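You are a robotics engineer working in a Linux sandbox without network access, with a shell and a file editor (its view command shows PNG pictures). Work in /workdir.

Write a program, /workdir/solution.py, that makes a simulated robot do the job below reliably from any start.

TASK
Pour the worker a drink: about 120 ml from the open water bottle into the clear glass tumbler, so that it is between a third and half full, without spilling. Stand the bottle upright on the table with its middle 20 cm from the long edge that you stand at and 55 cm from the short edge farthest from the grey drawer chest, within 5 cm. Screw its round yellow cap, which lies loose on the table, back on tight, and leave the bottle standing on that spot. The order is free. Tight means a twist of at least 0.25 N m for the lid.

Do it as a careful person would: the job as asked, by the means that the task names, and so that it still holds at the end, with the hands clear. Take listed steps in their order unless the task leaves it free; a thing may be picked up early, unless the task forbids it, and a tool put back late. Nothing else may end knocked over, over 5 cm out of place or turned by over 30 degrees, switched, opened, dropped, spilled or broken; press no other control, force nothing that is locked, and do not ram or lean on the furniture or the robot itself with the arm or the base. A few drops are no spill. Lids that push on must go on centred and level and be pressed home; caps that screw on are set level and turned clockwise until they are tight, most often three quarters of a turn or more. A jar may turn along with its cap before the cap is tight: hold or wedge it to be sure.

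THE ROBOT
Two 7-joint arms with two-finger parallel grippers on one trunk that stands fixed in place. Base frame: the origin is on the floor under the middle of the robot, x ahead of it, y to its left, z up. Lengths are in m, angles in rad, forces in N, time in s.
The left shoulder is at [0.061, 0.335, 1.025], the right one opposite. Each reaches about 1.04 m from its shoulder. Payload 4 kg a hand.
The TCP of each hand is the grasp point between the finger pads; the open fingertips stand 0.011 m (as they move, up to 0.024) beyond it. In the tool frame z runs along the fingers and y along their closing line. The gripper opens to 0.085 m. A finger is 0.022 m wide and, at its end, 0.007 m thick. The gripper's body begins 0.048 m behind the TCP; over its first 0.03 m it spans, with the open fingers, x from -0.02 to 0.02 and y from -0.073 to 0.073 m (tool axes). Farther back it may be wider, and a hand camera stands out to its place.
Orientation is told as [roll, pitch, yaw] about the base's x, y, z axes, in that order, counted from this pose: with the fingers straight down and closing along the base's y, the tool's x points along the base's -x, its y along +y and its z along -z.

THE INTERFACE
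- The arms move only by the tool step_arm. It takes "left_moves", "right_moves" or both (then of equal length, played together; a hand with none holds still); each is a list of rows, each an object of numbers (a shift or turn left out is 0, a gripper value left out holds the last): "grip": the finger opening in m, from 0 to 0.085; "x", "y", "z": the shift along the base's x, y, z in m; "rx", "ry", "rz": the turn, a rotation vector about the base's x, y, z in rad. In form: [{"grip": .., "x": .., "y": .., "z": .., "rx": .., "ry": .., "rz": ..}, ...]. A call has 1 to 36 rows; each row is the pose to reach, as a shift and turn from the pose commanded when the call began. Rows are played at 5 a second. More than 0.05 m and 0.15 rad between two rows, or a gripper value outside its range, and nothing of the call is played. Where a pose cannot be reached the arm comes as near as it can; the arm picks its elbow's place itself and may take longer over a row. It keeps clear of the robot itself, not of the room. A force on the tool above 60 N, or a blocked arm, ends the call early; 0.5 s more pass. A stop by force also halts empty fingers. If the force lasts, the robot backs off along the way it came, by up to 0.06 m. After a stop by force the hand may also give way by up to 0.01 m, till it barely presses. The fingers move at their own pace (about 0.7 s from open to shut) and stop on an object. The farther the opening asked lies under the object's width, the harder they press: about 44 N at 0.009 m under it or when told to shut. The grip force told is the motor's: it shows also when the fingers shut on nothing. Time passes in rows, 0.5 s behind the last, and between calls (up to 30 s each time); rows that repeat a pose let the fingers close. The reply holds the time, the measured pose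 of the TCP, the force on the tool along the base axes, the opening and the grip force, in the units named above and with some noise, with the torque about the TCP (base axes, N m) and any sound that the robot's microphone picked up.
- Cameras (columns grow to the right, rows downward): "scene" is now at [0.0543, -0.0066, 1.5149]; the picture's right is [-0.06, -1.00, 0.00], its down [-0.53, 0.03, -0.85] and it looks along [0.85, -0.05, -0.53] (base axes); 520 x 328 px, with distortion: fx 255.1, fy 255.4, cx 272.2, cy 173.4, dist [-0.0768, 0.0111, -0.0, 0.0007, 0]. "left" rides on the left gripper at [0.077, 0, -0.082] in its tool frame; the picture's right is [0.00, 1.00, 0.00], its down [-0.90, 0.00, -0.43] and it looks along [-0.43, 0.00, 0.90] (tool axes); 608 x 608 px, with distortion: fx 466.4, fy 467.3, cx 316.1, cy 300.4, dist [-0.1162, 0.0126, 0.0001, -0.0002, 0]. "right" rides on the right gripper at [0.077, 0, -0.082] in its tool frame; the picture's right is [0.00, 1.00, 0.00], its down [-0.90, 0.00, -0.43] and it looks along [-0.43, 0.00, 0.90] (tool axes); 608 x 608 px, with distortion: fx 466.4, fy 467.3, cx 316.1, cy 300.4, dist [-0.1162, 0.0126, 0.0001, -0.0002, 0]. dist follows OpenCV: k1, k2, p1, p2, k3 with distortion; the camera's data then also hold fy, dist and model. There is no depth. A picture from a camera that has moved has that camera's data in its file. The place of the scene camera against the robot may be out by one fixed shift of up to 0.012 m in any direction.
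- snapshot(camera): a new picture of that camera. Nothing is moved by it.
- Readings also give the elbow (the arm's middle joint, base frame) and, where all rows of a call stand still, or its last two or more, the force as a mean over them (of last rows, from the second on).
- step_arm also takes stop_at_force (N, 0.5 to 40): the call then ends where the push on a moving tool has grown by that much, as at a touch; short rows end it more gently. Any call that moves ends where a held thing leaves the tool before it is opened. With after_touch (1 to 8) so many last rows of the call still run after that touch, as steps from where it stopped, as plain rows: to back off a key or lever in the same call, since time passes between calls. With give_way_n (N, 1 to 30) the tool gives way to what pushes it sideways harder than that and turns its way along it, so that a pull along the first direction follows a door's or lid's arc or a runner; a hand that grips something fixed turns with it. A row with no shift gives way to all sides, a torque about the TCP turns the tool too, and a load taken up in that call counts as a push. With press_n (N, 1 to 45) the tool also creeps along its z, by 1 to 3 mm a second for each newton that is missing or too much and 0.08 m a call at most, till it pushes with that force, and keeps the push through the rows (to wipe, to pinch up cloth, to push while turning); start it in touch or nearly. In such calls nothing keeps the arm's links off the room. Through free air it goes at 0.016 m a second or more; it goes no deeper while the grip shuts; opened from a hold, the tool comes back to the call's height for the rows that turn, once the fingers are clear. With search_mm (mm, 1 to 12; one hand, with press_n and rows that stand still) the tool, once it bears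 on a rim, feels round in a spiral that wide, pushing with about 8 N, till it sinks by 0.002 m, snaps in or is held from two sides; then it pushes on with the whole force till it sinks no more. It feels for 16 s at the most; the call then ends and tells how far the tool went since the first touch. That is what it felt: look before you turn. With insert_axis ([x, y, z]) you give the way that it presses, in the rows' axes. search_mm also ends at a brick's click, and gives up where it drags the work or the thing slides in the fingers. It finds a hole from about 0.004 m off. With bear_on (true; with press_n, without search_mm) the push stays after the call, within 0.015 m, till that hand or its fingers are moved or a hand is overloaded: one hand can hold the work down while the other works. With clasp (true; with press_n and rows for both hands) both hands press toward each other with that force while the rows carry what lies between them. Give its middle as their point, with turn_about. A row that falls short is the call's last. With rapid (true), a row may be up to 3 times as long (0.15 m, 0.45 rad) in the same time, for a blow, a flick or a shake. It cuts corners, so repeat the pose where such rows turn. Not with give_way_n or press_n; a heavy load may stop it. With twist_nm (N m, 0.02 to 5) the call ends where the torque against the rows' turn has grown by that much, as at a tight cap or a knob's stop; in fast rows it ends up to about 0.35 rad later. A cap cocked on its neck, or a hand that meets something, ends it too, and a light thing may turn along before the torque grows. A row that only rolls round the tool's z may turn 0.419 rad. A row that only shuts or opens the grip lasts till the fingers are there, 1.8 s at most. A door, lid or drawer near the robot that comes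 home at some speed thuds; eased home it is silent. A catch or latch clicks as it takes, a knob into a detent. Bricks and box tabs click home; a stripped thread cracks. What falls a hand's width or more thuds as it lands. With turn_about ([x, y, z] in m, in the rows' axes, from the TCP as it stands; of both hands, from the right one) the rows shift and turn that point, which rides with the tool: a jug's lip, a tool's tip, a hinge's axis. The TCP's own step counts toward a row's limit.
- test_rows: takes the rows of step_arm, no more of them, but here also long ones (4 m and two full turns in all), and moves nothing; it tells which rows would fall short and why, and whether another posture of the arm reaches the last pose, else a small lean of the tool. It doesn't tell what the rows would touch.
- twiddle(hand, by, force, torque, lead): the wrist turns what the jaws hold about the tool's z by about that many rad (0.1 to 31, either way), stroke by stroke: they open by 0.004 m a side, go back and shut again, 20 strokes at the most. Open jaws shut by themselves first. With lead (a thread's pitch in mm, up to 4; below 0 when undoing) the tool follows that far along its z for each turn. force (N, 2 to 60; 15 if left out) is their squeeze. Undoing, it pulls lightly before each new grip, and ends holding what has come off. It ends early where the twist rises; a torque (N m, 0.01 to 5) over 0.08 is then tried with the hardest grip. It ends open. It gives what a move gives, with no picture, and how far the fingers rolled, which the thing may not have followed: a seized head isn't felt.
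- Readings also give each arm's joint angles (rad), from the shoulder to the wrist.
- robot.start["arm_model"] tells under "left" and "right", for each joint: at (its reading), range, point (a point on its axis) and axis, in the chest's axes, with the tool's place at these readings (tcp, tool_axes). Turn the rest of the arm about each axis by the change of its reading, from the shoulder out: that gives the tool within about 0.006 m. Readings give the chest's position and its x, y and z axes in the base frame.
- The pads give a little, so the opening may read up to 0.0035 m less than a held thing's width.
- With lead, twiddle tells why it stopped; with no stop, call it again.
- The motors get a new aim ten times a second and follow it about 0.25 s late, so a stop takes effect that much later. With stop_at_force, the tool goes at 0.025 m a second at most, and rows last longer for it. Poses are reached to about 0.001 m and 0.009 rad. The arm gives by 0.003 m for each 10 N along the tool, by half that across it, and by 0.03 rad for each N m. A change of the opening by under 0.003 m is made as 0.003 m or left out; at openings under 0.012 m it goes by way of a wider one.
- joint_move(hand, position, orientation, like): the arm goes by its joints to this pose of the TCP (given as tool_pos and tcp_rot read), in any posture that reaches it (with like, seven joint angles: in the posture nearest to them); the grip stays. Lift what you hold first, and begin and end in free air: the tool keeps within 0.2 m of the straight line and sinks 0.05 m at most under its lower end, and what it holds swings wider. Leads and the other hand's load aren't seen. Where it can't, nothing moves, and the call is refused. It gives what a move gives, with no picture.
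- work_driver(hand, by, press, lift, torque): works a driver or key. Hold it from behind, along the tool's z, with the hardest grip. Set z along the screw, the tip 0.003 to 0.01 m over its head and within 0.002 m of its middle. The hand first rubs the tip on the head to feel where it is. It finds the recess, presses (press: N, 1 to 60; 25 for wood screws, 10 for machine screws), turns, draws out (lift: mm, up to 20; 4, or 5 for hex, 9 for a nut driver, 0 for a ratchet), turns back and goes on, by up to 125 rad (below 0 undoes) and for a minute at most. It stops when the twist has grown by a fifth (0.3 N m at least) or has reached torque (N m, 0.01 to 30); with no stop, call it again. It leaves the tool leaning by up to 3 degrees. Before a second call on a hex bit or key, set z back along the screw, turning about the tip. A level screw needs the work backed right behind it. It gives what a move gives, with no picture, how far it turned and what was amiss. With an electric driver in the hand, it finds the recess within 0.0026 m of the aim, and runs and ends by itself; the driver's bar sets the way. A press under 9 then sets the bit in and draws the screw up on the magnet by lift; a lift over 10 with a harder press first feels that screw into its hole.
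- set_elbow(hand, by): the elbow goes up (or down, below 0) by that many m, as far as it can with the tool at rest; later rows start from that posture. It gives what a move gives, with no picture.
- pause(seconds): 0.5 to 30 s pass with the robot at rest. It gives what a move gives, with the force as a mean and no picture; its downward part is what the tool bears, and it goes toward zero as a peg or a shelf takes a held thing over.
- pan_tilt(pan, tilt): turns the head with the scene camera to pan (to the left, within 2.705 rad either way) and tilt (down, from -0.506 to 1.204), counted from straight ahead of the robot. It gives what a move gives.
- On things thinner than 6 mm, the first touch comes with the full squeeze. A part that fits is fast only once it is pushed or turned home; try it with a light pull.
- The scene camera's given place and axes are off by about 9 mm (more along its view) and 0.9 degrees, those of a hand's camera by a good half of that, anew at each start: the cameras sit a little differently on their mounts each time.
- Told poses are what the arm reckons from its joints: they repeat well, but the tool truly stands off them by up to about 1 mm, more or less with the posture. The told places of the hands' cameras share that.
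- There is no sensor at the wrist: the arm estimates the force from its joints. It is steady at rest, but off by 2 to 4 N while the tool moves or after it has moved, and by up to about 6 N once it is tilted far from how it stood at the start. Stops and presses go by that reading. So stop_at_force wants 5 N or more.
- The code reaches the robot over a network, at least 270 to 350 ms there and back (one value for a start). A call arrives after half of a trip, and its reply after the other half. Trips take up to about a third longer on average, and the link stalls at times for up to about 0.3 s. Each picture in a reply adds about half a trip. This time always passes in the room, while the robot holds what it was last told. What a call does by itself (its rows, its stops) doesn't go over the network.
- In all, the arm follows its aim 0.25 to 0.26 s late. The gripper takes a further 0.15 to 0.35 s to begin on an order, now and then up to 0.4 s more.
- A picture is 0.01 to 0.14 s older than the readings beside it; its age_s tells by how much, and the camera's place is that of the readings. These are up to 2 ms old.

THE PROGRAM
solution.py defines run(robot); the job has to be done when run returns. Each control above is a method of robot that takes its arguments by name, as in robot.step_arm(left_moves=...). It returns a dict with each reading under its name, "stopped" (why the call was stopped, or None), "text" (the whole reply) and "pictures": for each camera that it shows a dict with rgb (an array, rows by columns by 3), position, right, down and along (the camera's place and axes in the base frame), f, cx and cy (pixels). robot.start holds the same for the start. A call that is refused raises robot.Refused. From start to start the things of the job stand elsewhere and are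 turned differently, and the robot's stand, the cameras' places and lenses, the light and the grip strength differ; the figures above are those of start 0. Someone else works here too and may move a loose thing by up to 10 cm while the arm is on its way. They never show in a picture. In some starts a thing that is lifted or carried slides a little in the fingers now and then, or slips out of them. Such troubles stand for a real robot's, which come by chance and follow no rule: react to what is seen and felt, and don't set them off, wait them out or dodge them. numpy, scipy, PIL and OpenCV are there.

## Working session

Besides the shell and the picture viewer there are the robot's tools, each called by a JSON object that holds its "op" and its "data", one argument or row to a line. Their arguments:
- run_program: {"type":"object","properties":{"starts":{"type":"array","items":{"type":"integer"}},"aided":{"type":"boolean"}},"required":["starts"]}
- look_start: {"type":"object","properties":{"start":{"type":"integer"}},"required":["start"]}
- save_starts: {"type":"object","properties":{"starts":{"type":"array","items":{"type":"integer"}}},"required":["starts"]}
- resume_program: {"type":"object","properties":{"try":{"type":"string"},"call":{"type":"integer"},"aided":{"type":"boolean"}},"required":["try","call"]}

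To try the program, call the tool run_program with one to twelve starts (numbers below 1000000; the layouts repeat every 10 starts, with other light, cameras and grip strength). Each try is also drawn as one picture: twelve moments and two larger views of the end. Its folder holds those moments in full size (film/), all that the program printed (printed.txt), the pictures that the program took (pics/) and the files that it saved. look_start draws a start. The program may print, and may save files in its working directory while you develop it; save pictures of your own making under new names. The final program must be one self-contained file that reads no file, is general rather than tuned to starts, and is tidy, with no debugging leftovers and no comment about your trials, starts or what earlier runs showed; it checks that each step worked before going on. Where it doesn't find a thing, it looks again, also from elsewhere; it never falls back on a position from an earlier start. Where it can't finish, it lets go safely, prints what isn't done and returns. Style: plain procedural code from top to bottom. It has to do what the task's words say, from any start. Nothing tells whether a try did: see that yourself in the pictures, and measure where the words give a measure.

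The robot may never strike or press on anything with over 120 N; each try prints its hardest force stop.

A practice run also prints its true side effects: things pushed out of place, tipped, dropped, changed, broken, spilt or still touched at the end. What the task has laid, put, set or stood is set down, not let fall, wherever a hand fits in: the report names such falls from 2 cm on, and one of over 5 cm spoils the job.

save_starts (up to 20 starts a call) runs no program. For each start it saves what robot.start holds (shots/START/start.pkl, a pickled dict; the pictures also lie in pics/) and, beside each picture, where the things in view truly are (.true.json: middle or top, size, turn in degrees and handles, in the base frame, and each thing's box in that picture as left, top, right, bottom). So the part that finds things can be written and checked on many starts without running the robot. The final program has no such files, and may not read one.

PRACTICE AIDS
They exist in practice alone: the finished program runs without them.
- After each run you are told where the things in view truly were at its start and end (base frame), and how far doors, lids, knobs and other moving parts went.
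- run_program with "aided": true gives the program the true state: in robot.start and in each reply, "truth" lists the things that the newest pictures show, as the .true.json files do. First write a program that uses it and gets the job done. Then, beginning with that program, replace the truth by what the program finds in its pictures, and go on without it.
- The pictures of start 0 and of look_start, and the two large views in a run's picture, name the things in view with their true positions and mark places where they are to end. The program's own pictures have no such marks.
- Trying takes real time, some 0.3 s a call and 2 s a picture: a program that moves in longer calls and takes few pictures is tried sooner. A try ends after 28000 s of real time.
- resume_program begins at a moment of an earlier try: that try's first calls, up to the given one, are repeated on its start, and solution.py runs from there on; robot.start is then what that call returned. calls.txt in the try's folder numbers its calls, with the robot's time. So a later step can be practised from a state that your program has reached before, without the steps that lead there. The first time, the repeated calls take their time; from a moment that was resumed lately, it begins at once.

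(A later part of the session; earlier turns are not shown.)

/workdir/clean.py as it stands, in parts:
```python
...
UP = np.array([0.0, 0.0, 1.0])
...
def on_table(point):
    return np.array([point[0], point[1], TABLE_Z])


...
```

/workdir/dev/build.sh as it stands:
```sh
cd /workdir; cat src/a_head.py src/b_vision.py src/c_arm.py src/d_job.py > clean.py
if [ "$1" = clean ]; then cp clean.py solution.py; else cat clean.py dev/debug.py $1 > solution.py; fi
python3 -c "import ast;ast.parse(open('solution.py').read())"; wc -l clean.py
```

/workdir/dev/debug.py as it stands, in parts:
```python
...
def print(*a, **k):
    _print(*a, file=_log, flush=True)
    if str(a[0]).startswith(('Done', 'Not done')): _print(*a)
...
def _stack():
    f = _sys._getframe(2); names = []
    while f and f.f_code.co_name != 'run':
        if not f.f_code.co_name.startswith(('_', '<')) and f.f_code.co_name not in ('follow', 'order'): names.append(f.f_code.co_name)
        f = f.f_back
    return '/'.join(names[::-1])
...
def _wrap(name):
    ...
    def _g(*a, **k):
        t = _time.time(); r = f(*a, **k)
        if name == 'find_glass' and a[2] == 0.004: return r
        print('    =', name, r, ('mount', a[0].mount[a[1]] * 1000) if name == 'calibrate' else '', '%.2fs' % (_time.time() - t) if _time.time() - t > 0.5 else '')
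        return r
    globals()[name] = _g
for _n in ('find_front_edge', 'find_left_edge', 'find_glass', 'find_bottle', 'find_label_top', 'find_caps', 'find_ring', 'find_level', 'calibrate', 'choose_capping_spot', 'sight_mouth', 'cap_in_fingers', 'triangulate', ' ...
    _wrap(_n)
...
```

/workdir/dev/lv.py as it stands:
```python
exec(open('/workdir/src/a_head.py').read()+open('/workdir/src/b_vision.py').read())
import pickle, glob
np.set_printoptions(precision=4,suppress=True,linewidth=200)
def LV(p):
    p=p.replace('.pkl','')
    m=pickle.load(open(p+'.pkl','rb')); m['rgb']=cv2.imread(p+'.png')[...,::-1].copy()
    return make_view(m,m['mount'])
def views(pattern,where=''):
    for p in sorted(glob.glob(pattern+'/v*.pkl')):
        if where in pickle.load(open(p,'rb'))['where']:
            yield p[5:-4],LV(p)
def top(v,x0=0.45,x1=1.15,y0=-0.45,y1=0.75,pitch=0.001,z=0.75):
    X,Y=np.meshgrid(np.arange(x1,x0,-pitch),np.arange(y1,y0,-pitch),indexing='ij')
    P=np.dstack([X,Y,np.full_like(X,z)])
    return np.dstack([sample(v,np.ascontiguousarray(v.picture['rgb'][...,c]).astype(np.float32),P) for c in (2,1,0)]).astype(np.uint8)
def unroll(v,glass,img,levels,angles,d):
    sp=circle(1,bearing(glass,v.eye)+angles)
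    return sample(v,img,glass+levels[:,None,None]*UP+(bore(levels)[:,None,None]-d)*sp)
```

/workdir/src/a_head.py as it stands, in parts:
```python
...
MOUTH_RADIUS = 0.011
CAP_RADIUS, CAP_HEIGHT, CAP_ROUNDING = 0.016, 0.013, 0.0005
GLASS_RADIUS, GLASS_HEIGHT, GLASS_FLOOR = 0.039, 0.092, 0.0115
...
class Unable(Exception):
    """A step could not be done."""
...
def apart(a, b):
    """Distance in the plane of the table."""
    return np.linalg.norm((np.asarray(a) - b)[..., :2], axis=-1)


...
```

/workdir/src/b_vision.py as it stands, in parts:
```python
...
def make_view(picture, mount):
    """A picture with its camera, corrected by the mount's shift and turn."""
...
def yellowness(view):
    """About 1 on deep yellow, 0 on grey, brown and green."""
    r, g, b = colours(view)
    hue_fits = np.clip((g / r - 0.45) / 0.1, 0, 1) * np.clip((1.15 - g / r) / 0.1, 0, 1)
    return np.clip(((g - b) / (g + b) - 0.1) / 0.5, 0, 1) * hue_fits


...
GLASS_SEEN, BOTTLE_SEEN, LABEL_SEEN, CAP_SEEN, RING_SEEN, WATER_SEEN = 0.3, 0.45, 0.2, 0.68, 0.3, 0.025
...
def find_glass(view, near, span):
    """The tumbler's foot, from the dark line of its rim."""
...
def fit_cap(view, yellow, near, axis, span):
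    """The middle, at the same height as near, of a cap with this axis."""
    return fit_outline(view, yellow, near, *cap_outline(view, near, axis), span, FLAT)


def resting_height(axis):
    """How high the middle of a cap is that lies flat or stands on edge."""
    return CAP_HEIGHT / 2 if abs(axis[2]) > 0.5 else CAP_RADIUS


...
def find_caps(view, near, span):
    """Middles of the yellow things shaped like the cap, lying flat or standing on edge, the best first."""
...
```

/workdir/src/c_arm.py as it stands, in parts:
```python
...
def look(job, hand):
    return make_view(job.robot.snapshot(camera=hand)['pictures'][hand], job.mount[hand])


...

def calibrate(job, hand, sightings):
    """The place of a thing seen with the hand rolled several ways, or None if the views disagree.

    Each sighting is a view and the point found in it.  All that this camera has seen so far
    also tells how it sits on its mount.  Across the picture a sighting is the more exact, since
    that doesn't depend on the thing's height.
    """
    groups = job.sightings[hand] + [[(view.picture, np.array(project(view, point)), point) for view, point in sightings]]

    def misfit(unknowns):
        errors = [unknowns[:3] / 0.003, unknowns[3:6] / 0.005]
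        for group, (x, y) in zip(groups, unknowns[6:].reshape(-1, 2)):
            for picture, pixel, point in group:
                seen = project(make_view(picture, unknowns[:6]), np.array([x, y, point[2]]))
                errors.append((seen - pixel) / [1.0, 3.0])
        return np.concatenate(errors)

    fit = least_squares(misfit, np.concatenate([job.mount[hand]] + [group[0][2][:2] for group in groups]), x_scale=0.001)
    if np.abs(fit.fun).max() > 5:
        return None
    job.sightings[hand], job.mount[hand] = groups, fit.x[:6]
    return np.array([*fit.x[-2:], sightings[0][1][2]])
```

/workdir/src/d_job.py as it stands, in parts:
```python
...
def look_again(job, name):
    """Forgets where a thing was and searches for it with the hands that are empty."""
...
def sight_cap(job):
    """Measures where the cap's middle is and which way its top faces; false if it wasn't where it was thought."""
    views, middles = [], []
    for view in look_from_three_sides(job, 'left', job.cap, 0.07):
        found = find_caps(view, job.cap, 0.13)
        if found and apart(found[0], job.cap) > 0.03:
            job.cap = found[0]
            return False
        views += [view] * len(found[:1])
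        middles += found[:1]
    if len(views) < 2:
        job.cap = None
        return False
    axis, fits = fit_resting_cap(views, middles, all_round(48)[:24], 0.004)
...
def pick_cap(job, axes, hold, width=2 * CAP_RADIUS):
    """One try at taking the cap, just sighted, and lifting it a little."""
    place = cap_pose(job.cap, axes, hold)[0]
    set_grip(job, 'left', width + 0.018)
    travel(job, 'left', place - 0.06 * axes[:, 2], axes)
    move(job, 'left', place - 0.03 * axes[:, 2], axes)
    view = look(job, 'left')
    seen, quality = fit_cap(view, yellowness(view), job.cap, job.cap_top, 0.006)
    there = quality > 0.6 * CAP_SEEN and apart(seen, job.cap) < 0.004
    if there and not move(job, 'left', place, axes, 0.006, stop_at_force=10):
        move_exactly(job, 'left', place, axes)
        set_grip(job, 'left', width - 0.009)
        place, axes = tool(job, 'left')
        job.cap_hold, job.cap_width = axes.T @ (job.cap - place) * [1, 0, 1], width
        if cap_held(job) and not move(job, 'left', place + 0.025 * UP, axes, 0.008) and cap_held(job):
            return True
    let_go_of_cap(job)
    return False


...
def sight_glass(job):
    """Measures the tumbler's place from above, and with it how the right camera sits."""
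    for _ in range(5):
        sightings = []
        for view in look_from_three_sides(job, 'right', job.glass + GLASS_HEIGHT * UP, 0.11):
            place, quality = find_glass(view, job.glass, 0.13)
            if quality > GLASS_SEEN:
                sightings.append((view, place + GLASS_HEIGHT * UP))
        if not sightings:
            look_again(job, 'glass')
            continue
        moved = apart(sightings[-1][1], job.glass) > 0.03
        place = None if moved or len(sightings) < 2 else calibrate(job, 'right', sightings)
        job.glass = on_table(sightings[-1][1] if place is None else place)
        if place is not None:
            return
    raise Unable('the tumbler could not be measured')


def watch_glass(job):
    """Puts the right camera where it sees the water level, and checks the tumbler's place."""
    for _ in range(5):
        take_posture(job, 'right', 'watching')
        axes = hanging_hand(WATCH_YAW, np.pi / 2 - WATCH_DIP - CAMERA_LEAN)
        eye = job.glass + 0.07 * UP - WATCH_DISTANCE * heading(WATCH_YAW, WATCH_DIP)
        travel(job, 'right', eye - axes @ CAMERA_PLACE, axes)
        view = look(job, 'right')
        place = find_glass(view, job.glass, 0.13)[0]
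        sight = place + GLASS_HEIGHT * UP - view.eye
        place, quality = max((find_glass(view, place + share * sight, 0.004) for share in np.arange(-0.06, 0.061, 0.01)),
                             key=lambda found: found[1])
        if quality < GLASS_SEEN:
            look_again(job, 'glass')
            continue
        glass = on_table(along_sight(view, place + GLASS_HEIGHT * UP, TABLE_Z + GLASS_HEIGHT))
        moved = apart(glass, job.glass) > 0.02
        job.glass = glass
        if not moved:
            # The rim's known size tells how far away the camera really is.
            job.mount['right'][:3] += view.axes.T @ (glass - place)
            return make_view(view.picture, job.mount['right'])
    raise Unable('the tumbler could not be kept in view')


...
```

View /workdir/pics/m.png

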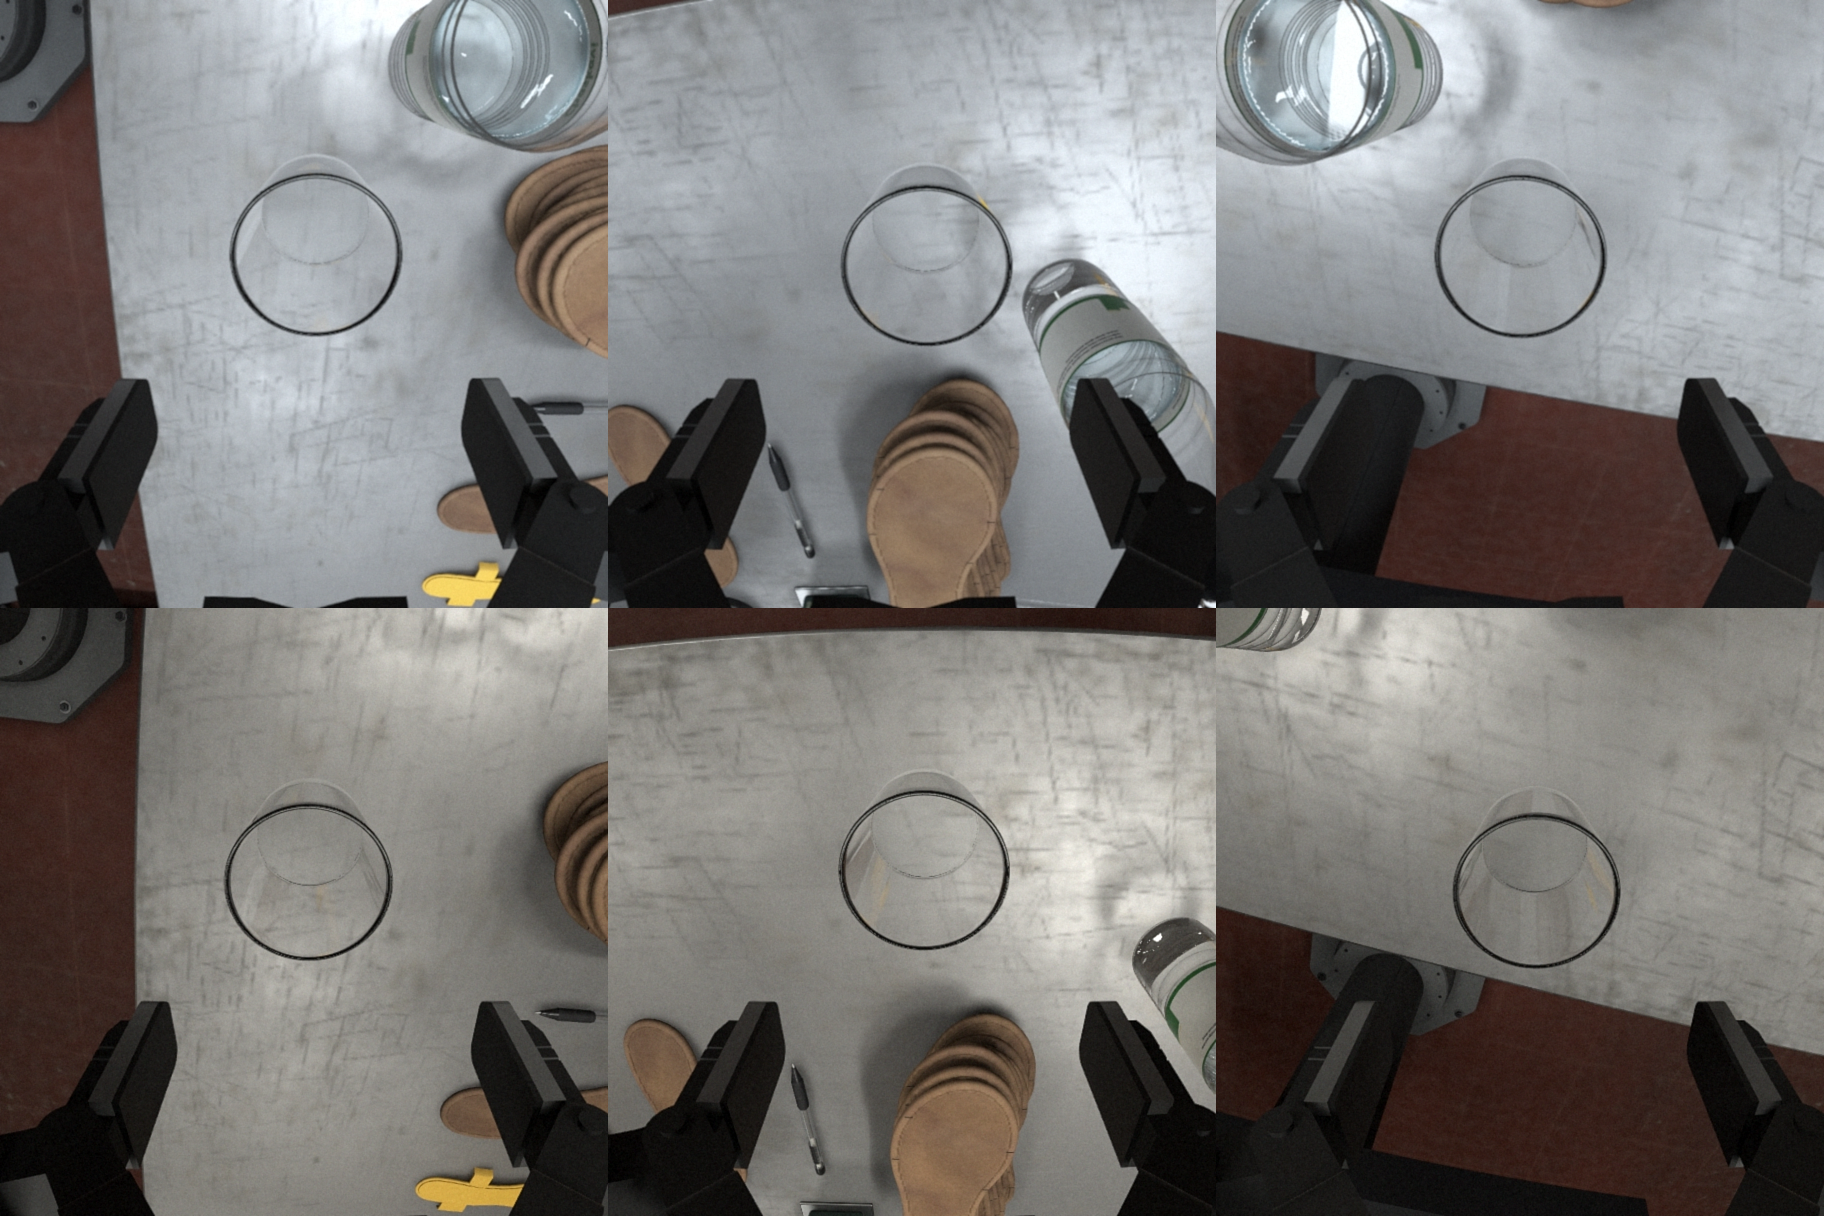

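```bash
cd /workdir; cat > dev/t1.py <<'E'
exec(open('dev/lv.py').read())
for r in sorted(glob.glob('runs/01[67]*')):
    out=[]
    for n,(p,v) in enumerate(views(r,'sight_glass/look_from')):
        if n>2: break
        t=v.picture['truth']['tumbler']; g=on_table(t['centre'])
        best=[]
        for R in np.arange(0.036,0.0425,0.0005):
            GLASS_RADIUS=R
            pl,q=find_glass(v,g,0.012); best.append((q,R,(pl-g)[:2]*1000))
        q,R,d=max(best,key=lambda b:b[0]); out.append('%.2f R%.1f %s'%(q,R*1000,d.round(1)))
    print(r,t.get('size'),out, 'f',v.picture['f'])
E
python3 dev/t1.py
```

```text
runs/016_start0 [0.08, 0.078, 0.092] ['0.85 R37.5 [-0.1 -1.3]', '0.84 R38.0 [ 1.1 -0.6]', '0.84 R38.0 [-0.8  0.5]'] f 466.4
runs/016_start2 [0.08, 0.078, 0.092] ['0.90 R39.0 [-3.6  2.5]', '0.89 R39.5 [-3.6 -2.4]', '0.91 R39.0 [1.4 4.1]'] f 466.4
runs/016_start3 [0.08, 0.078, 0.092] ['0.91 R40.5 [3.6 4.9]', '0.90 R40.0 [-1.9  3.6]', '0.94 R40.0 [ 4.4 -1.5]'] f 466.4
runs/016_start4 [0.08, 0.078, 0.092] ['0.96 R40.5 [-2.9  4.6]', '0.93 R40.5 [-5.1 -1.6]', '1.00 R40.5 [4.  2.9]'] f 466.4
runs/016_start5 [0.08, 0.078, 0.092] ['0.84 R37.5 [-4.4  1.5]', '0.84 R37.5 [-2.3 -4.9]', '0.88 R37.5 [1.1 4.1]'] f 466.4
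runs/016_start6 [0.08, 0.078, 0.092] ['0.91 R39.0 [-0.7  2.5]', '0.92 R38.5 [-2.8  1. ]', '0.91 R38.0 [0.7 0.9]'] f 466.4
runs/017_start1 [0.08, 0.078, 0.092] ['0.93 R40.0 [-0.4 -4.5]', '0.90 R39.5 [4.2 0. ]', '0.94 R40.0 [-5.4 -0.6]'] f 466.4
runs/017_start3 [0.08, 0.078, 0.092] ['0.92 R40.5 [3.4 4.9]', '0.91 R40.0 [-2.1  3.8]', '0.95 R39.5 [ 5.1 -1.6]'] f 466.4
runs/017_start4 [0.08, 0.078, 0.092] ['0.96 R40.5 [-2.9  4.9]', '0.93 R40.5 [-5.1 -1.4]', '1.01 R40.5 [4.1 3.3]'] f 466.4
runs/017_start7 [0.08, 0.078, 0.092] ['0.84 R38.5 [-4.1 -2.9]', '0.91 R39.0 [ 0.6 -3.4]', '0.86 R38.5 [-4.4  3.3]'] f 466.4
runs/017_start8 [0.08, 0.078, 0.092] ['0.90 R37.5 [-2.5  1.5]', '0.91 R37.0 [-1.9 -1.6]', '0.88 R37.0 [0.4 3.5]'] f 466.4
runs/017_start9 [0.08, 0.078, 0.092] ['0.91 R36.5 [ 2.7 -2.6]', '0.89 R36.5 [3.8 3.1]', '0.91 R36.5 [-3.4 -2.3]'] f 466.4
```

```bash
cd /workdir; cat > dev/t1.py <<'E'
exec(open('dev/lv.py').read())
for r in sorted(glob.glob('runs/01[67]*')):
    out=[]
    for n,(p,v) in enumerate(views(r,'sight_cap/look_from')):
        if n>2: break
        t=v.picture['truth'].get('lid')
        if not t: continue
        g=np.array(t['centre']); g[2]=0.7565
        best=[]; y=yellowness(v)
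        for dz in np.arange(-0.02,0.0201,0.002):
            w=make_view(v.picture,np.array([0,0,dz,0,0,0.]))
            pl,q=fit_cap(w,y,g,UP,0.015); best.append((q,dz,(pl-g)[:2]*1000))
        q,R,d=max(best,key=lambda b:b[0]); out.append('%.2f/%.2f dz%.0f %s'%(best[10][0],q,R*1000,d.round(1)))
    print(r,out, 'dist %.3f'%np.linalg.norm(g-v.eye))
E
python3 dev/t1.py; python3 -c "
import cv2,numpy as np,glob
a=[cv2.imread(r+'/v001.png')[300:] for r in sorted(glob.glob('runs/01[67]*'))]
cv2.imwrite('pics/m.png',np.vstack([np.hstack(a[i:i+3]) for i in range(0,12,3)]))"
```

```text
runs/016_start0 ['0.98/0.99 dz-4 [-0.1 -1. ]', '0.95/0.97 dz-6 [-1.3  1. ]', '0.98/1.00 dz-6 [2.4 0.2]'] dist 0.213
runs/016_start2 ['0.99/0.99 dz2 [-2.2  0.2]', '0.97/0.98 dz2 [-0.8  1.1]', '0.99/0.99 dz-0 [-1.2 -1.1]'] dist 0.183
runs/016_start3 ['0.97/0.99 dz-6 [-7.7  0.8]', '0.94/0.98 dz-6 [-0.4  7.6]', '0.97/0.99 dz-6 [-1.6 -6.5]'] dist 0.177
runs/016_start4 ['0.93/0.99 dz-6 [3.2 2.9]', '0.86/0.97 dz-8 [ 2.2 -0.9]', '0.85/0.99 dz-10 [-0.6  4.3]'] dist 0.214
runs/016_start5 ['0.84/0.99 dz-10 [-3.9  0.3]', '0.81/0.98 dz-10 [2.6 4.7]', '0.90/0.99 dz-10 [-0.3 -6. ]'] dist 0.178
runs/016_start6 ['0.99/0.99 dz-2 [-4.1 -4.3]', '0.97/0.97 dz-4 [-6.5  3.3]', '0.99/0.99 dz-2 [ 4.4 -2.6]'] dist 0.175
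runs/017_start1 ['0.98/0.99 dz-4 [6.  0.1]', '0.93/0.97 dz-6 [ 2.2 -4.9]', '0.98/0.99 dz-6 [1.8 4.9]'] dist 0.245
runs/017_start3 ['0.97/0.99 dz-6 [-7.8  0.6]', '0.94/0.97 dz-6 [-0.4  7.4]', '0.97/0.99 dz-6 [-1.4 -6.8]'] dist 0.178
runs/017_start4 ['0.93/0.99 dz-6 [3.  2.7]', '0.85/0.98 dz-8 [ 2.4 -1. ]', '0.85/0.99 dz-10 [-0.8  4.4]'] dist 0.214
runs/017_start7 ['0.99/0.99 dz-4 [ 1.3 -4.4]', '0.95/0.97 dz-4 [-1.3 -3.8]', '0.98/0.99 dz-4 [ 2.9 -1.6]'] dist 0.162
runs/017_start8 ['0.97/0.99 dz-6 [-1.5 -1.5]', '0.94/0.98 dz-6 [-2.5  1.6]', '0.97/0.99 dz-6 [ 2.4 -0.1]'] dist 0.181
runs/017_start9 ['0.99/0.99 dz-0 [-1.4  2.8]', '0.97/0.97 dz-2 [3.2 0. ]', '0.99/0.99 dz-2 [-4.7 -1. ]'] dist 0.155
```

View /workdir/pics/m.png

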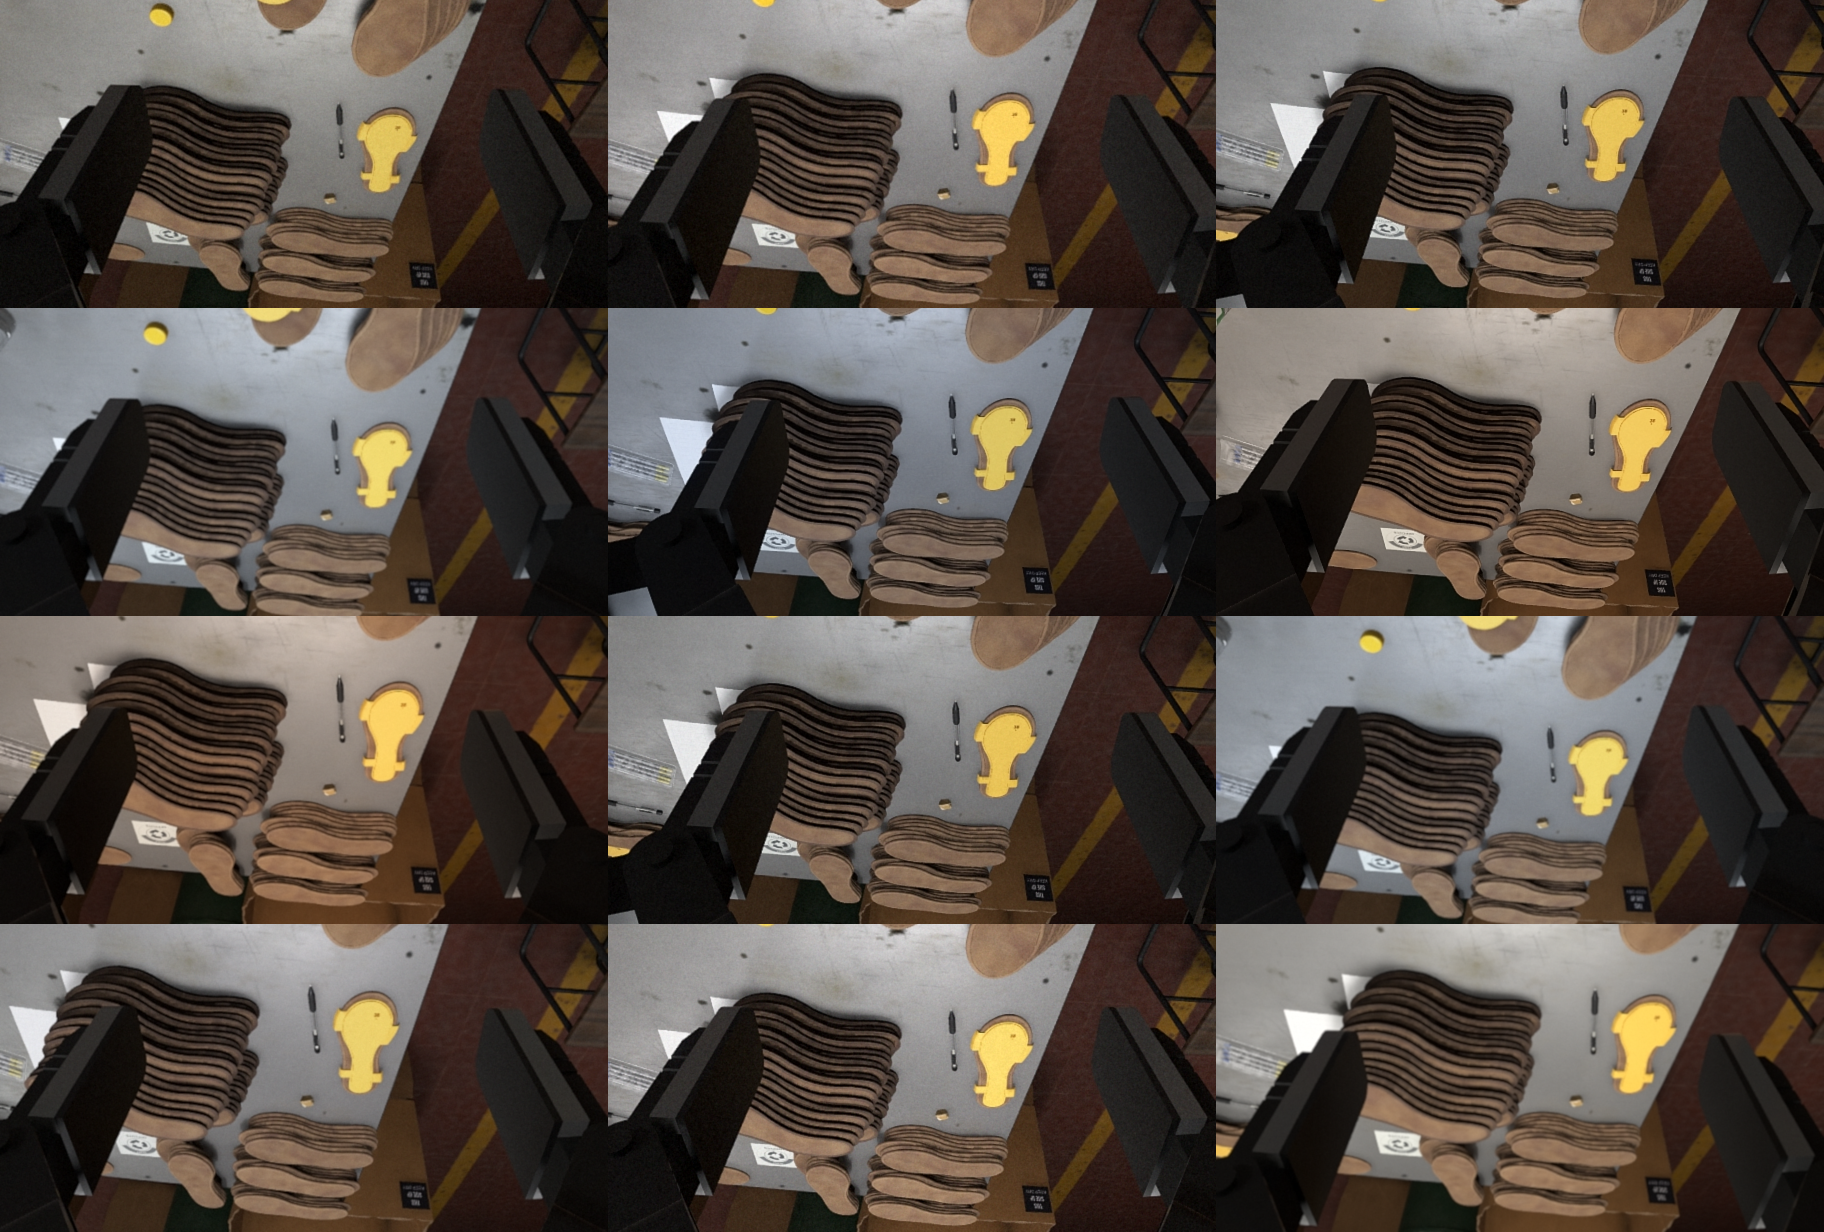

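```bash
cd /workdir; grep -n "find_level\|pour_once tilt" runs/017_start7/log.txt | cut -c1-110 | tail -32; grep -n -B14 "pick_cap False" runs/017_start7/log.txt | cut -c1-260
```

```text
156:    = find_level (np.float64(0.06350000000000004), np.float32(0.0028794545))  
158:LOOK v033 right pour/pour_once tilt 76.4 [('w', [0.644, -0.214, 0.853], 76, 159.0), ('t', [0.613, -0.33, 0
162:    = find_level (np.float64(0.06925000000000005), np.float32(0.0027635202))  
164:LOOK v034 right pour/pour_once tilt 78.0 [('w', [0.643, -0.216, 0.855], 78, 160.0), ('t', [0.613, -0.33, 0
168:    = find_level (np.float64(0.06375000000000004), np.float32(0.0032603822))  
170:LOOK v035 right pour/pour_once tilt 79.3 [('w', [0.644, -0.214, 0.858], 79, 160.0), ('t', [0.613, -0.33, 0
174:    = find_level (np.float64(0.06175000000000004), np.float32(0.0035133308))  
176:LOOK v036 right pour/pour_once tilt 80.6 [('w', [0.643, -0.216, 0.861], 81, 161.0), ('t', [0.613, -0.33, 0
180:    = find_level (np.float64(0.028250000000000015), np.float32(0.002536415))  
182:LOOK v037 right pour/pour_once tilt 81.9 [('w', [0.643, -0.215, 0.863], 82, 161.0), ('t', [0.613, -0.33, 0
186:    = find_level (np.float64(0.029000000000000015), np.float32(0.0033989765))  
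188:LOOK v038 right pour/pour_once tilt 83.2 [('w', [0.644, -0.216, 0.865], 83, 163.0), ('t', [0.613, -0.33, 0
192:    = find_level (np.float64(0.06300000000000004), np.float32(0.004993676))  
194:LOOK v039 right pour/pour_once tilt 84.5 [('w', [0.643, -0.215, 0.867], 84, 163.0), ('t', [0.613, -0.33, 0
198:    = find_level (np.float64(0.012750000000000001), np.float32(0.004553002))  
200:LOOK v040 right pour/pour_once tilt 85.8 [('w', [0.644, -0.216, 0.87], 86, 163.0), ('t', [0.613, -0.33, 0.
204:    = find_level (np.float64(0.017000000000000005), np.float32(0.016194738))  
206:LOOK v041 right pour/pour_once tilt 87.1 [('w', [0.643, -0.215, 0.873], 88, 165.0), ('t', [0.613, -0.33, 0
210:    = find_level (np.float64(0.02325000000000001), np.float32(0.037807163))  
212:LOOK v042 right pour/pour_once tilt 88.2 [('w', [0.643, -0.215, 0.874], 88, 165.0), ('t', [0.613, -0.33, 0
216:    = find_level (np.float64(0.030500000000000017), np.float32(0.043670695))  
218:LOOK v043 right pour/pour_once tilt 88.6 [('w', [0.644, -0.215, 0.875], 89, 165.0), ('t', [0.613, -0.33, 0
222:    = find_level (np.float64(0.03600000000000002), np.float32(0.052471206))  
224:LOOK v044 right pour/pour_once tilt 88.7 [('w', [0.644, -0.216, 0.875], 89, 165.0), ('t', [0.613, -0.33, 0
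228:    = find_level (np.float64(0.03975000000000002), np.float32(0.061685294))  
230:LOOK v045 right pour/pour_once tilt 88.7 [('w', [0.643, -0.215, 0.875], 89, 165.0), ('t', [0.613, -0.33, 0
234:    = find_level (np.float64(0.04200000000000002), np.float32(0.06542439))  
236:LOOK v046 right pour/pour_once tilt 88.8 [('w', [0.643, -0.216, 0.875], 89, 165.0), ('t', [0.613, -0.33, 0
240:    = find_level (np.float64(0.042750000000000024), np.float32(0.06391525))  
242:LOOK v047 right pour/pour_once tilt 89.0 [('w', [0.643, -0.216, 0.876], 89, 165.0), ('t', [0.613, -0.33, 0
246:    = find_level (np.float64(0.04650000000000003), np.float32(0.0610783))  
254:    = find_level (np.float64(0.045250000000000026), np.float32(0.058708012))  
321-   307.1 l cap_bottle/lift_cap/pick_cap/set_grip  p[0.6761, 0.2178, 0.8268] F[1.7, 0.6, 1.2] T0.05 o0.0503 g0.0 q[0.4, 1.0, 0.4, 1.1, -0.4, 1.2, 0.2]  
322-   308.6 l cap_bottle/lift_cap/pick_cap/travel/move  p[0.6761, 0.218, 0.8358] F[0.7, -0.1, 0.3] T0.06 o0.0503 g0.0 q[0.4, 1.0, 0.5, 1.1, -0.4, 1.2, 0.1]  
323-   309.9 l cap_bottle/lift_cap/pick_cap/move  p[0.6754, 0.2184, 0.806] F[1.5, 0.4, 0.3] T0.1 o0.0503 g0.1 q[0.4, 1.0, 0.4, 1.1, -0.4, 1.1, 0.1]  
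324-LOOK v065 left cap_bottle/lift_cap/pick_cap tilt 0.0 [('w', [0.701, 0.049, 0.856], 0, 131.0), ('t', [0.613, -0.33, 0.796], 0, -71.0), ('l', [0.675, 0.22, 0.756], 0, -87.0)]
325-   312.8 l cap_bottle/lift_cap/pick_cap/move  p[0.6755, 0.2178, 0.7763] F[0.0, 0.9, 0.1] T0.13 o0.0503 g0.0 q[0.4, 1.0, 0.4, 1.1, -0.4, 1.1, 0.1]  
326-   313.8 l cap_bottle/lift_cap/pick_cap/move_exactly/move  p[0.6765, 0.2182, 0.7764] F[0.0, 0.6, 0.2] T0.04 o0.0503 g0.0 q[0.4, 1.0, 0.4, 1.1, -0.4, 1.1, 0.1]  
327-   314.8 l cap_bottle/lift_cap/pick_cap/move_exactly/move  p[0.6753, 0.218, 0.7752] F[0.5, 0.7, -0.1] T0.01 o0.0503 g0.1 q[0.4, 1.0, 0.4, 1.1, -0.4, 1.1, 0.1]  
328-   315.9 l cap_bottle/lift_cap/pick_cap/move_exactly/move  p[0.6755, 0.218, 0.7767] F[1.0, 1.6, -0.4] T-0.01 o0.0503 g0.2 q[0.4, 1.0, 0.4, 1.1, -0.4, 1.1, 0.1]  
329-   316.9 l cap_bottle/lift_cap/pick_cap/move_exactly/move  p[0.6757, 0.2174, 0.7759] F[1.2, 0.5, 0.5] T0.05 o0.0503 g0.1 q[0.4, 1.0, 0.4, 1.1, -0.4, 1.1, 0.1]  
330-   319.5 l cap_bottle/lift_cap/pick_cap/set_grip  p[0.6758, 0.2174, 0.7762] F[1.1, 0.4, 0.4] T0.08 o0.0314 g38.1 q[0.4, 1.0, 0.4, 1.1, -0.4, 1.1, 0.1]  
331-   321.3 l cap_bottle/lift_cap/pick_cap/move  p[0.6765, 0.2177, 0.801] F[1.6, -0.7, -1.6] T0.01 o0.0314 g0.1 q[0.4, 1.0, 0.4, 1.1, -0.4, 1.1, 0.1]  
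332-   323.3 l cap_bottle/lift_cap/pick_cap/let_go_of_cap/set_grip  p[0.6765, 0.2177, 0.801] F[1.5, -0.8, -1.7] T0.02 o0.0503 g0.0 q[0.4, 1.0, 0.4, 1.1, -0.4, 1.1, 0.1]  
333-   325.5 l cap_bottle/lift_cap/pick_cap/let_go_of_cap/move  p[0.6773, 0.2182, 0.8706] F[1.6, -0.1, -1.1] T-0.03 o0.0503 g0.0 q[0.4, 0.9, 0.5, 1.0, -0.4, 1.3, 0.0]  
334-   327.8 l cap_bottle/lift_cap/pick_cap/let_go_of_cap/set_grip  p[0.6772, 0.218, 0.8704] F[1.5, 0.0, -1.1] T-0.02 o0.0851 g0.2 q[0.4, 0.9, 0.5, 1.0, -0.4, 1.3, 0.0]  
335:# pick_cap False cap [0.6765 0.2176 0.7565] top [0. 0. 1.] hold None
```

```bash
cd /workdir; python3 - <<'E'
import re
def sub(path, a, b):
    s=open(path).read(); assert s.count(a)==1, (path, a, s.count(a)); open(path,'w').write(s.replace(a,b))
sub('src/a_head.py','0.016, 0.013, 0.0005','0.016, 0.013, 0.0008')
sub('src/c_arm.py','def calibrate(job, hand, sightings):','''def gauge(job, hand, view, find, near, span, enough):
    """Finds a thing whose known size also tells how far along its view this camera really sits.

    Returns the corrected view and the thing's place, which is None if its fit isn't good enough.
    """
    mount = job.mount[hand]
    for shifts in (np.linspace(-0.012, 0.012, 3), np.linspace(-0.008, 0.008, 9)):
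        mounts = [mount + [0, 0, shift, 0, 0, 0] for shift in shifts]
        fits = [find(make_view(view.picture, mount), near, span) for mount in mounts]
        best = np.argmax([quality for _, quality in fits])
        (near, quality), mount, span = fits[best], mounts[best], 0.01
    if quality < enough:
        return view, None
    job.mount[hand] = mount
    return make_view(view.picture, mount), near


def calibrate(job, hand, sightings):''')
sub('src/c_arm.py','errors = [unknowns[:3] / 0.003, unknowns[3:6] / 0.005]','errors = [(unknowns[:3] - job.mount[hand][2] * UP) / 0.003, unknowns[3:6] / 0.005]')
sub('src/d_job.py','''            place, quality = find_glass(view, job.glass, 0.13)
            if quality > GLASS_SEEN:
                sightings''','''            view, place = gauge(job, 'right', view, find_glass, job.glass, 0.13, GLASS_SEEN)
            if place is not None:
                sightings''')
s=open('src/d_job.py').read()
a=s.index("        view = look(job, 'right')\n        place = find_glass(view, job.glass, 0.13)[0]"); b=s.index("    raise Unable('the tumbler could not be kept in view')")
s=s[:a]+'''        view, glass = gauge(job, 'right', look(job, 'right'), find_glass, job.glass, 0.13, GLASS_SEEN)
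        if glass is None:
            look_again(job, 'glass')
            continue
        expected, job.glass = job.glass, glass
        if apart(glass, expected) < 0.02:
            return view
'''+s[b:]
open('src/d_job.py','w').write(s)
sub('src/d_job.py','''        found = find_caps(view, job.cap, 0.13)
''','''        if not job.sightings['left']:
            view = gauge(job, 'left', view, fit_flat_cap, job.cap, 0.015, CAP_SEEN)[0]
        found = find_caps(view, job.cap, 0.13)
''')
sub('src/b_vision.py','''def resting_height(axis):''','''def fit_flat_cap(view, near, span):
    return fit_cap(view, yellowness(view), near, UP, span)


def resting_height(axis):''')
sub('src/d_job.py','''    view = look(job, 'left')
    return (fit_cap(view, yellowness(view), place + axes @ job.cap_hold, UP, 0.008)[0] - place) @ axes[:, 0]''','''    return (fit_flat_cap(look(job, 'left'), place + axes @ job.cap_hold, 0.008)[0] - place) @ axes[:, 0]''')
sub('dev/debug.py',"if name == 'find_glass' and a[2] == 0.004: return r","if name == 'find_glass' and 'gauge' in _stack(): return r\n        if name == 'gauge': print('    = gauge', r[1], (a[0].mount[a[1]] * 1000).round(1), '%.2fs' % (_time.time() - t)); return r")
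sub('dev/debug.py',"for _n in ('find_front_edge',","for _n in ('gauge', 'find_front_edge',")
E
cat > dev/t1.py <<'E'
exec(open('dev/lv.py').read()+open('src/c_arm.py').read())
import time
for r in sorted(glob.glob('runs/01[67]*')):
    job=SimpleNamespace(mount={'left':np.zeros(6),'right':np.zeros(6)})
    out=[]
    for where,hand,f,key,span,cnt in (('sight_cap/look_from','left',fit_flat_cap,'cap',0.015,3),('sight_glass/look_from','right',find_glass,'glass',0.13,3),('watch_glass','right',find_glass,'glass',0.13,3)):
      for n,(p,v) in enumerate(views(r,where)):
        if n>=cnt: break
        t=time.time()
        if where=='watch_glass':
            job.mount[hand][[0,1,3,4,5]]=v.picture['mount'][[0,1,3,4,5]]
        w,pl=gauge(job,hand,v,f,v.picture['state'][key],span,0.3)
        out.append('%5.0f/%.2f'%(job.mount[hand][2]*1000,f(w,pl,0.002)[1]))
      out.append('|')
    print(r,*out,'%.1fs'%(time.time()-t))
E
python3 dev/t1.py
```

```text
runs/016_start0     0/0.99     0/0.97    -2/1.00 |    -8/0.85    -4/0.84    -4/0.85 |    -2/0.59    -2/0.62    -2/0.59 | 0.5s
runs/016_start2    -6/0.99    -6/0.98    -6/0.99 |    -2/0.90     2/0.89     0/0.91 |     6/0.53     8/0.47     8/0.50 | 0.5s
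runs/016_start3   -12/0.99   -12/0.98    -8/0.98 |     8/0.91     4/0.91     4/0.95 |    12/0.54    12/0.47    12/0.48 | 0.5s
runs/016_start4    -2/0.99    -4/0.97    -6/0.99 |     8/0.97    12/0.93     8/1.01 |    16/0.65    16/0.59    16/0.56 | 0.5s
runs/016_start5   -16/0.99   -16/0.98   -16/0.99 |    -8/0.84    -8/0.85    -8/0.88 |    -4/0.70    -6/0.69    -4/0.64 | 0.5s
runs/016_start6   -10/0.99   -10/0.98    -6/0.98 |    -2/0.92    -2/0.92    -4/0.91 |     0/0.69     0/0.67     0/0.63 | 0.4s
runs/017_start1   -12/0.99   -12/0.97   -12/0.99 |     4/0.94     4/0.89     6/0.93 |     2/0.54     2/0.46     2/0.43 | 0.5s
runs/017_start3   -12/0.99   -12/0.97    -8/0.98 |     8/0.92     4/0.91     4/0.96 |    12/0.53    12/0.46    12/0.45 | 0.4s
runs/017_start4    -2/0.99    -4/0.97    -6/0.99 |     8/0.96    12/0.94     8/1.01 |    16/0.67    16/0.59    16/0.56 | 0.5s
runs/017_start7   -10/0.99   -12/0.97   -12/0.99 |    -4/0.84     0/0.91    -4/0.87 |     2/0.69     2/0.65     2/0.60 | 0.5s
runs/017_start8   -12/0.99   -12/0.98   -12/0.99 |   -10/0.92   -10/0.91   -10/0.87 | | 0.5s
runs/017_start9    -6/0.99    -8/0.97    -8/0.99 |   -14/0.92   -14/0.90   -14/0.90 | | 0.4s
```

```bash
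cd /workdir; sed -i "s/fit_flat_cap, job.cap, 0.015, CAP_SEEN)/fit_flat_cap, on_table(job.cap) + CAP_HEIGHT \/ 2 * UP, 0.015, CAP_SEEN)/" src/d_job.py; sed -i "s/v.picture\['state'\]\[key\],span/on_table(v.picture['state'][key])+UP*0.0065*(key=='cap'),span/" dev/t1.py; python3 dev/t1.py | cut -c1-52; cat dev/capfit.py | head -40
```

```text
runs/016_start0     0/0.99     0/0.97    -2/1.00 |  
runs/016_start2     6/0.99     6/0.97     4/0.99 |  
runs/016_start3    -2/0.99    -2/0.98     2/0.98 |  
runs/016_start4    -2/0.99    -4/0.97    -6/0.99 |  
runs/016_start5    -6/0.99    -6/0.98    -6/0.99 |  
runs/016_start6     2/0.99     0/0.98     2/0.99 |  
runs/017_start1     0/0.99    -2/0.97    -2/0.99 |  
runs/017_start3    -2/0.99    -2/0.97     2/0.98 |  
runs/017_start4    -2/0.99    -4/0.97    -6/0.99 |  
runs/017_start7     0/0.99     0/0.97     0/0.99 |  
runs/017_start8    -2/0.99    -2/0.98    -2/0.99 |  
runs/017_start9     4/0.99     2/0.97     2/0.99 |  
exec(open('/workdir/dev/lv.py').read())
names=['009_start0/v003','009_start0/v005','009_start0/v007','010_start0/v003','010_start0/v005','010_start0/v006','011_start2/v004','012_start1/v003','012_start1/v047','012_start1/v049','012_start1/v050','012_start1/v051','012_start1/v052','012_start2/v053','012_start2/v058']
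tiles=[]
for n in names:
    v=LV('runs/'+n); t=v.picture['truth']['lid']; c=np.array(t['centre'])
    y=yellowness(v)
    if c[2]>0.77:
        ax=UP; p,q=fit_cap(v,y,c,UP,0.006)
    else:
        ax,f=fit_resting_cap([v],[c],all_round(16)[:8]); p,q=f[0]
    o,_=cap_outline(v,p,ax)
    u,w=project(v,p); u,w=int(u),int(w); R=80;S=2
    rgb=cv2.copyMakeBorder(v.picture['rgb'],R,R,R,R,0)[w:w+2*R,u:u+2*R,::-1]
    yy=cv2.copyMakeBorder((y*255).astype(np.uint8),R,R,R,R,0)[w:w+2*R,u:u+2*R]
    a=cv2.resize(rgb,None,fx=S,fy=S); b=cv2.cvtColor(cv2.resize(yy,None,fx=S,fy=S),cv2.COLOR_GRAY2BGR)
    for U,W in zip(*project(v,p+o)):
        cv2.circle(a,(int((U-u+R+.5)*S),int((W-w+R+.5)*S)),1,(255,0,0),-1)
    cv2.putText(a,n[:3]+n[-6:]+' %.2f'%q,(2,14),0,0.5,(0,0,255),1)
    tiles.append(a); print(n,ax,(p-c)*1000,q)
cv2.imwrite('pics/m.png',np.vstack([np.hstack(tiles[i:i+5]) for i in range(0,15,5)]))
```

```bash
cd /workdir; cat > dev/t2.py <<'E'
exec(open('dev/lv.py').read())
T=[]
for r in ('017_start9','017_start8','016_start5','017_start7','017_start3','017_start4'):
    p,v=next(views('runs/'+r,'sight_glass/look_from')); a=np.ascontiguousarray(v.picture['rgb'][150:520,:,::-1]); cv2.putText(a,r,(5,20),0,0.7,(0,0,255),2); T.append(a)
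cv2.imwrite('pics/m.png',np.vstack([np.hstack(T[:3]),np.hstack(T[3:])]))
E
python3 dev/t2.py; sh dev/build.sh
```

```text
1368 clean.py
```

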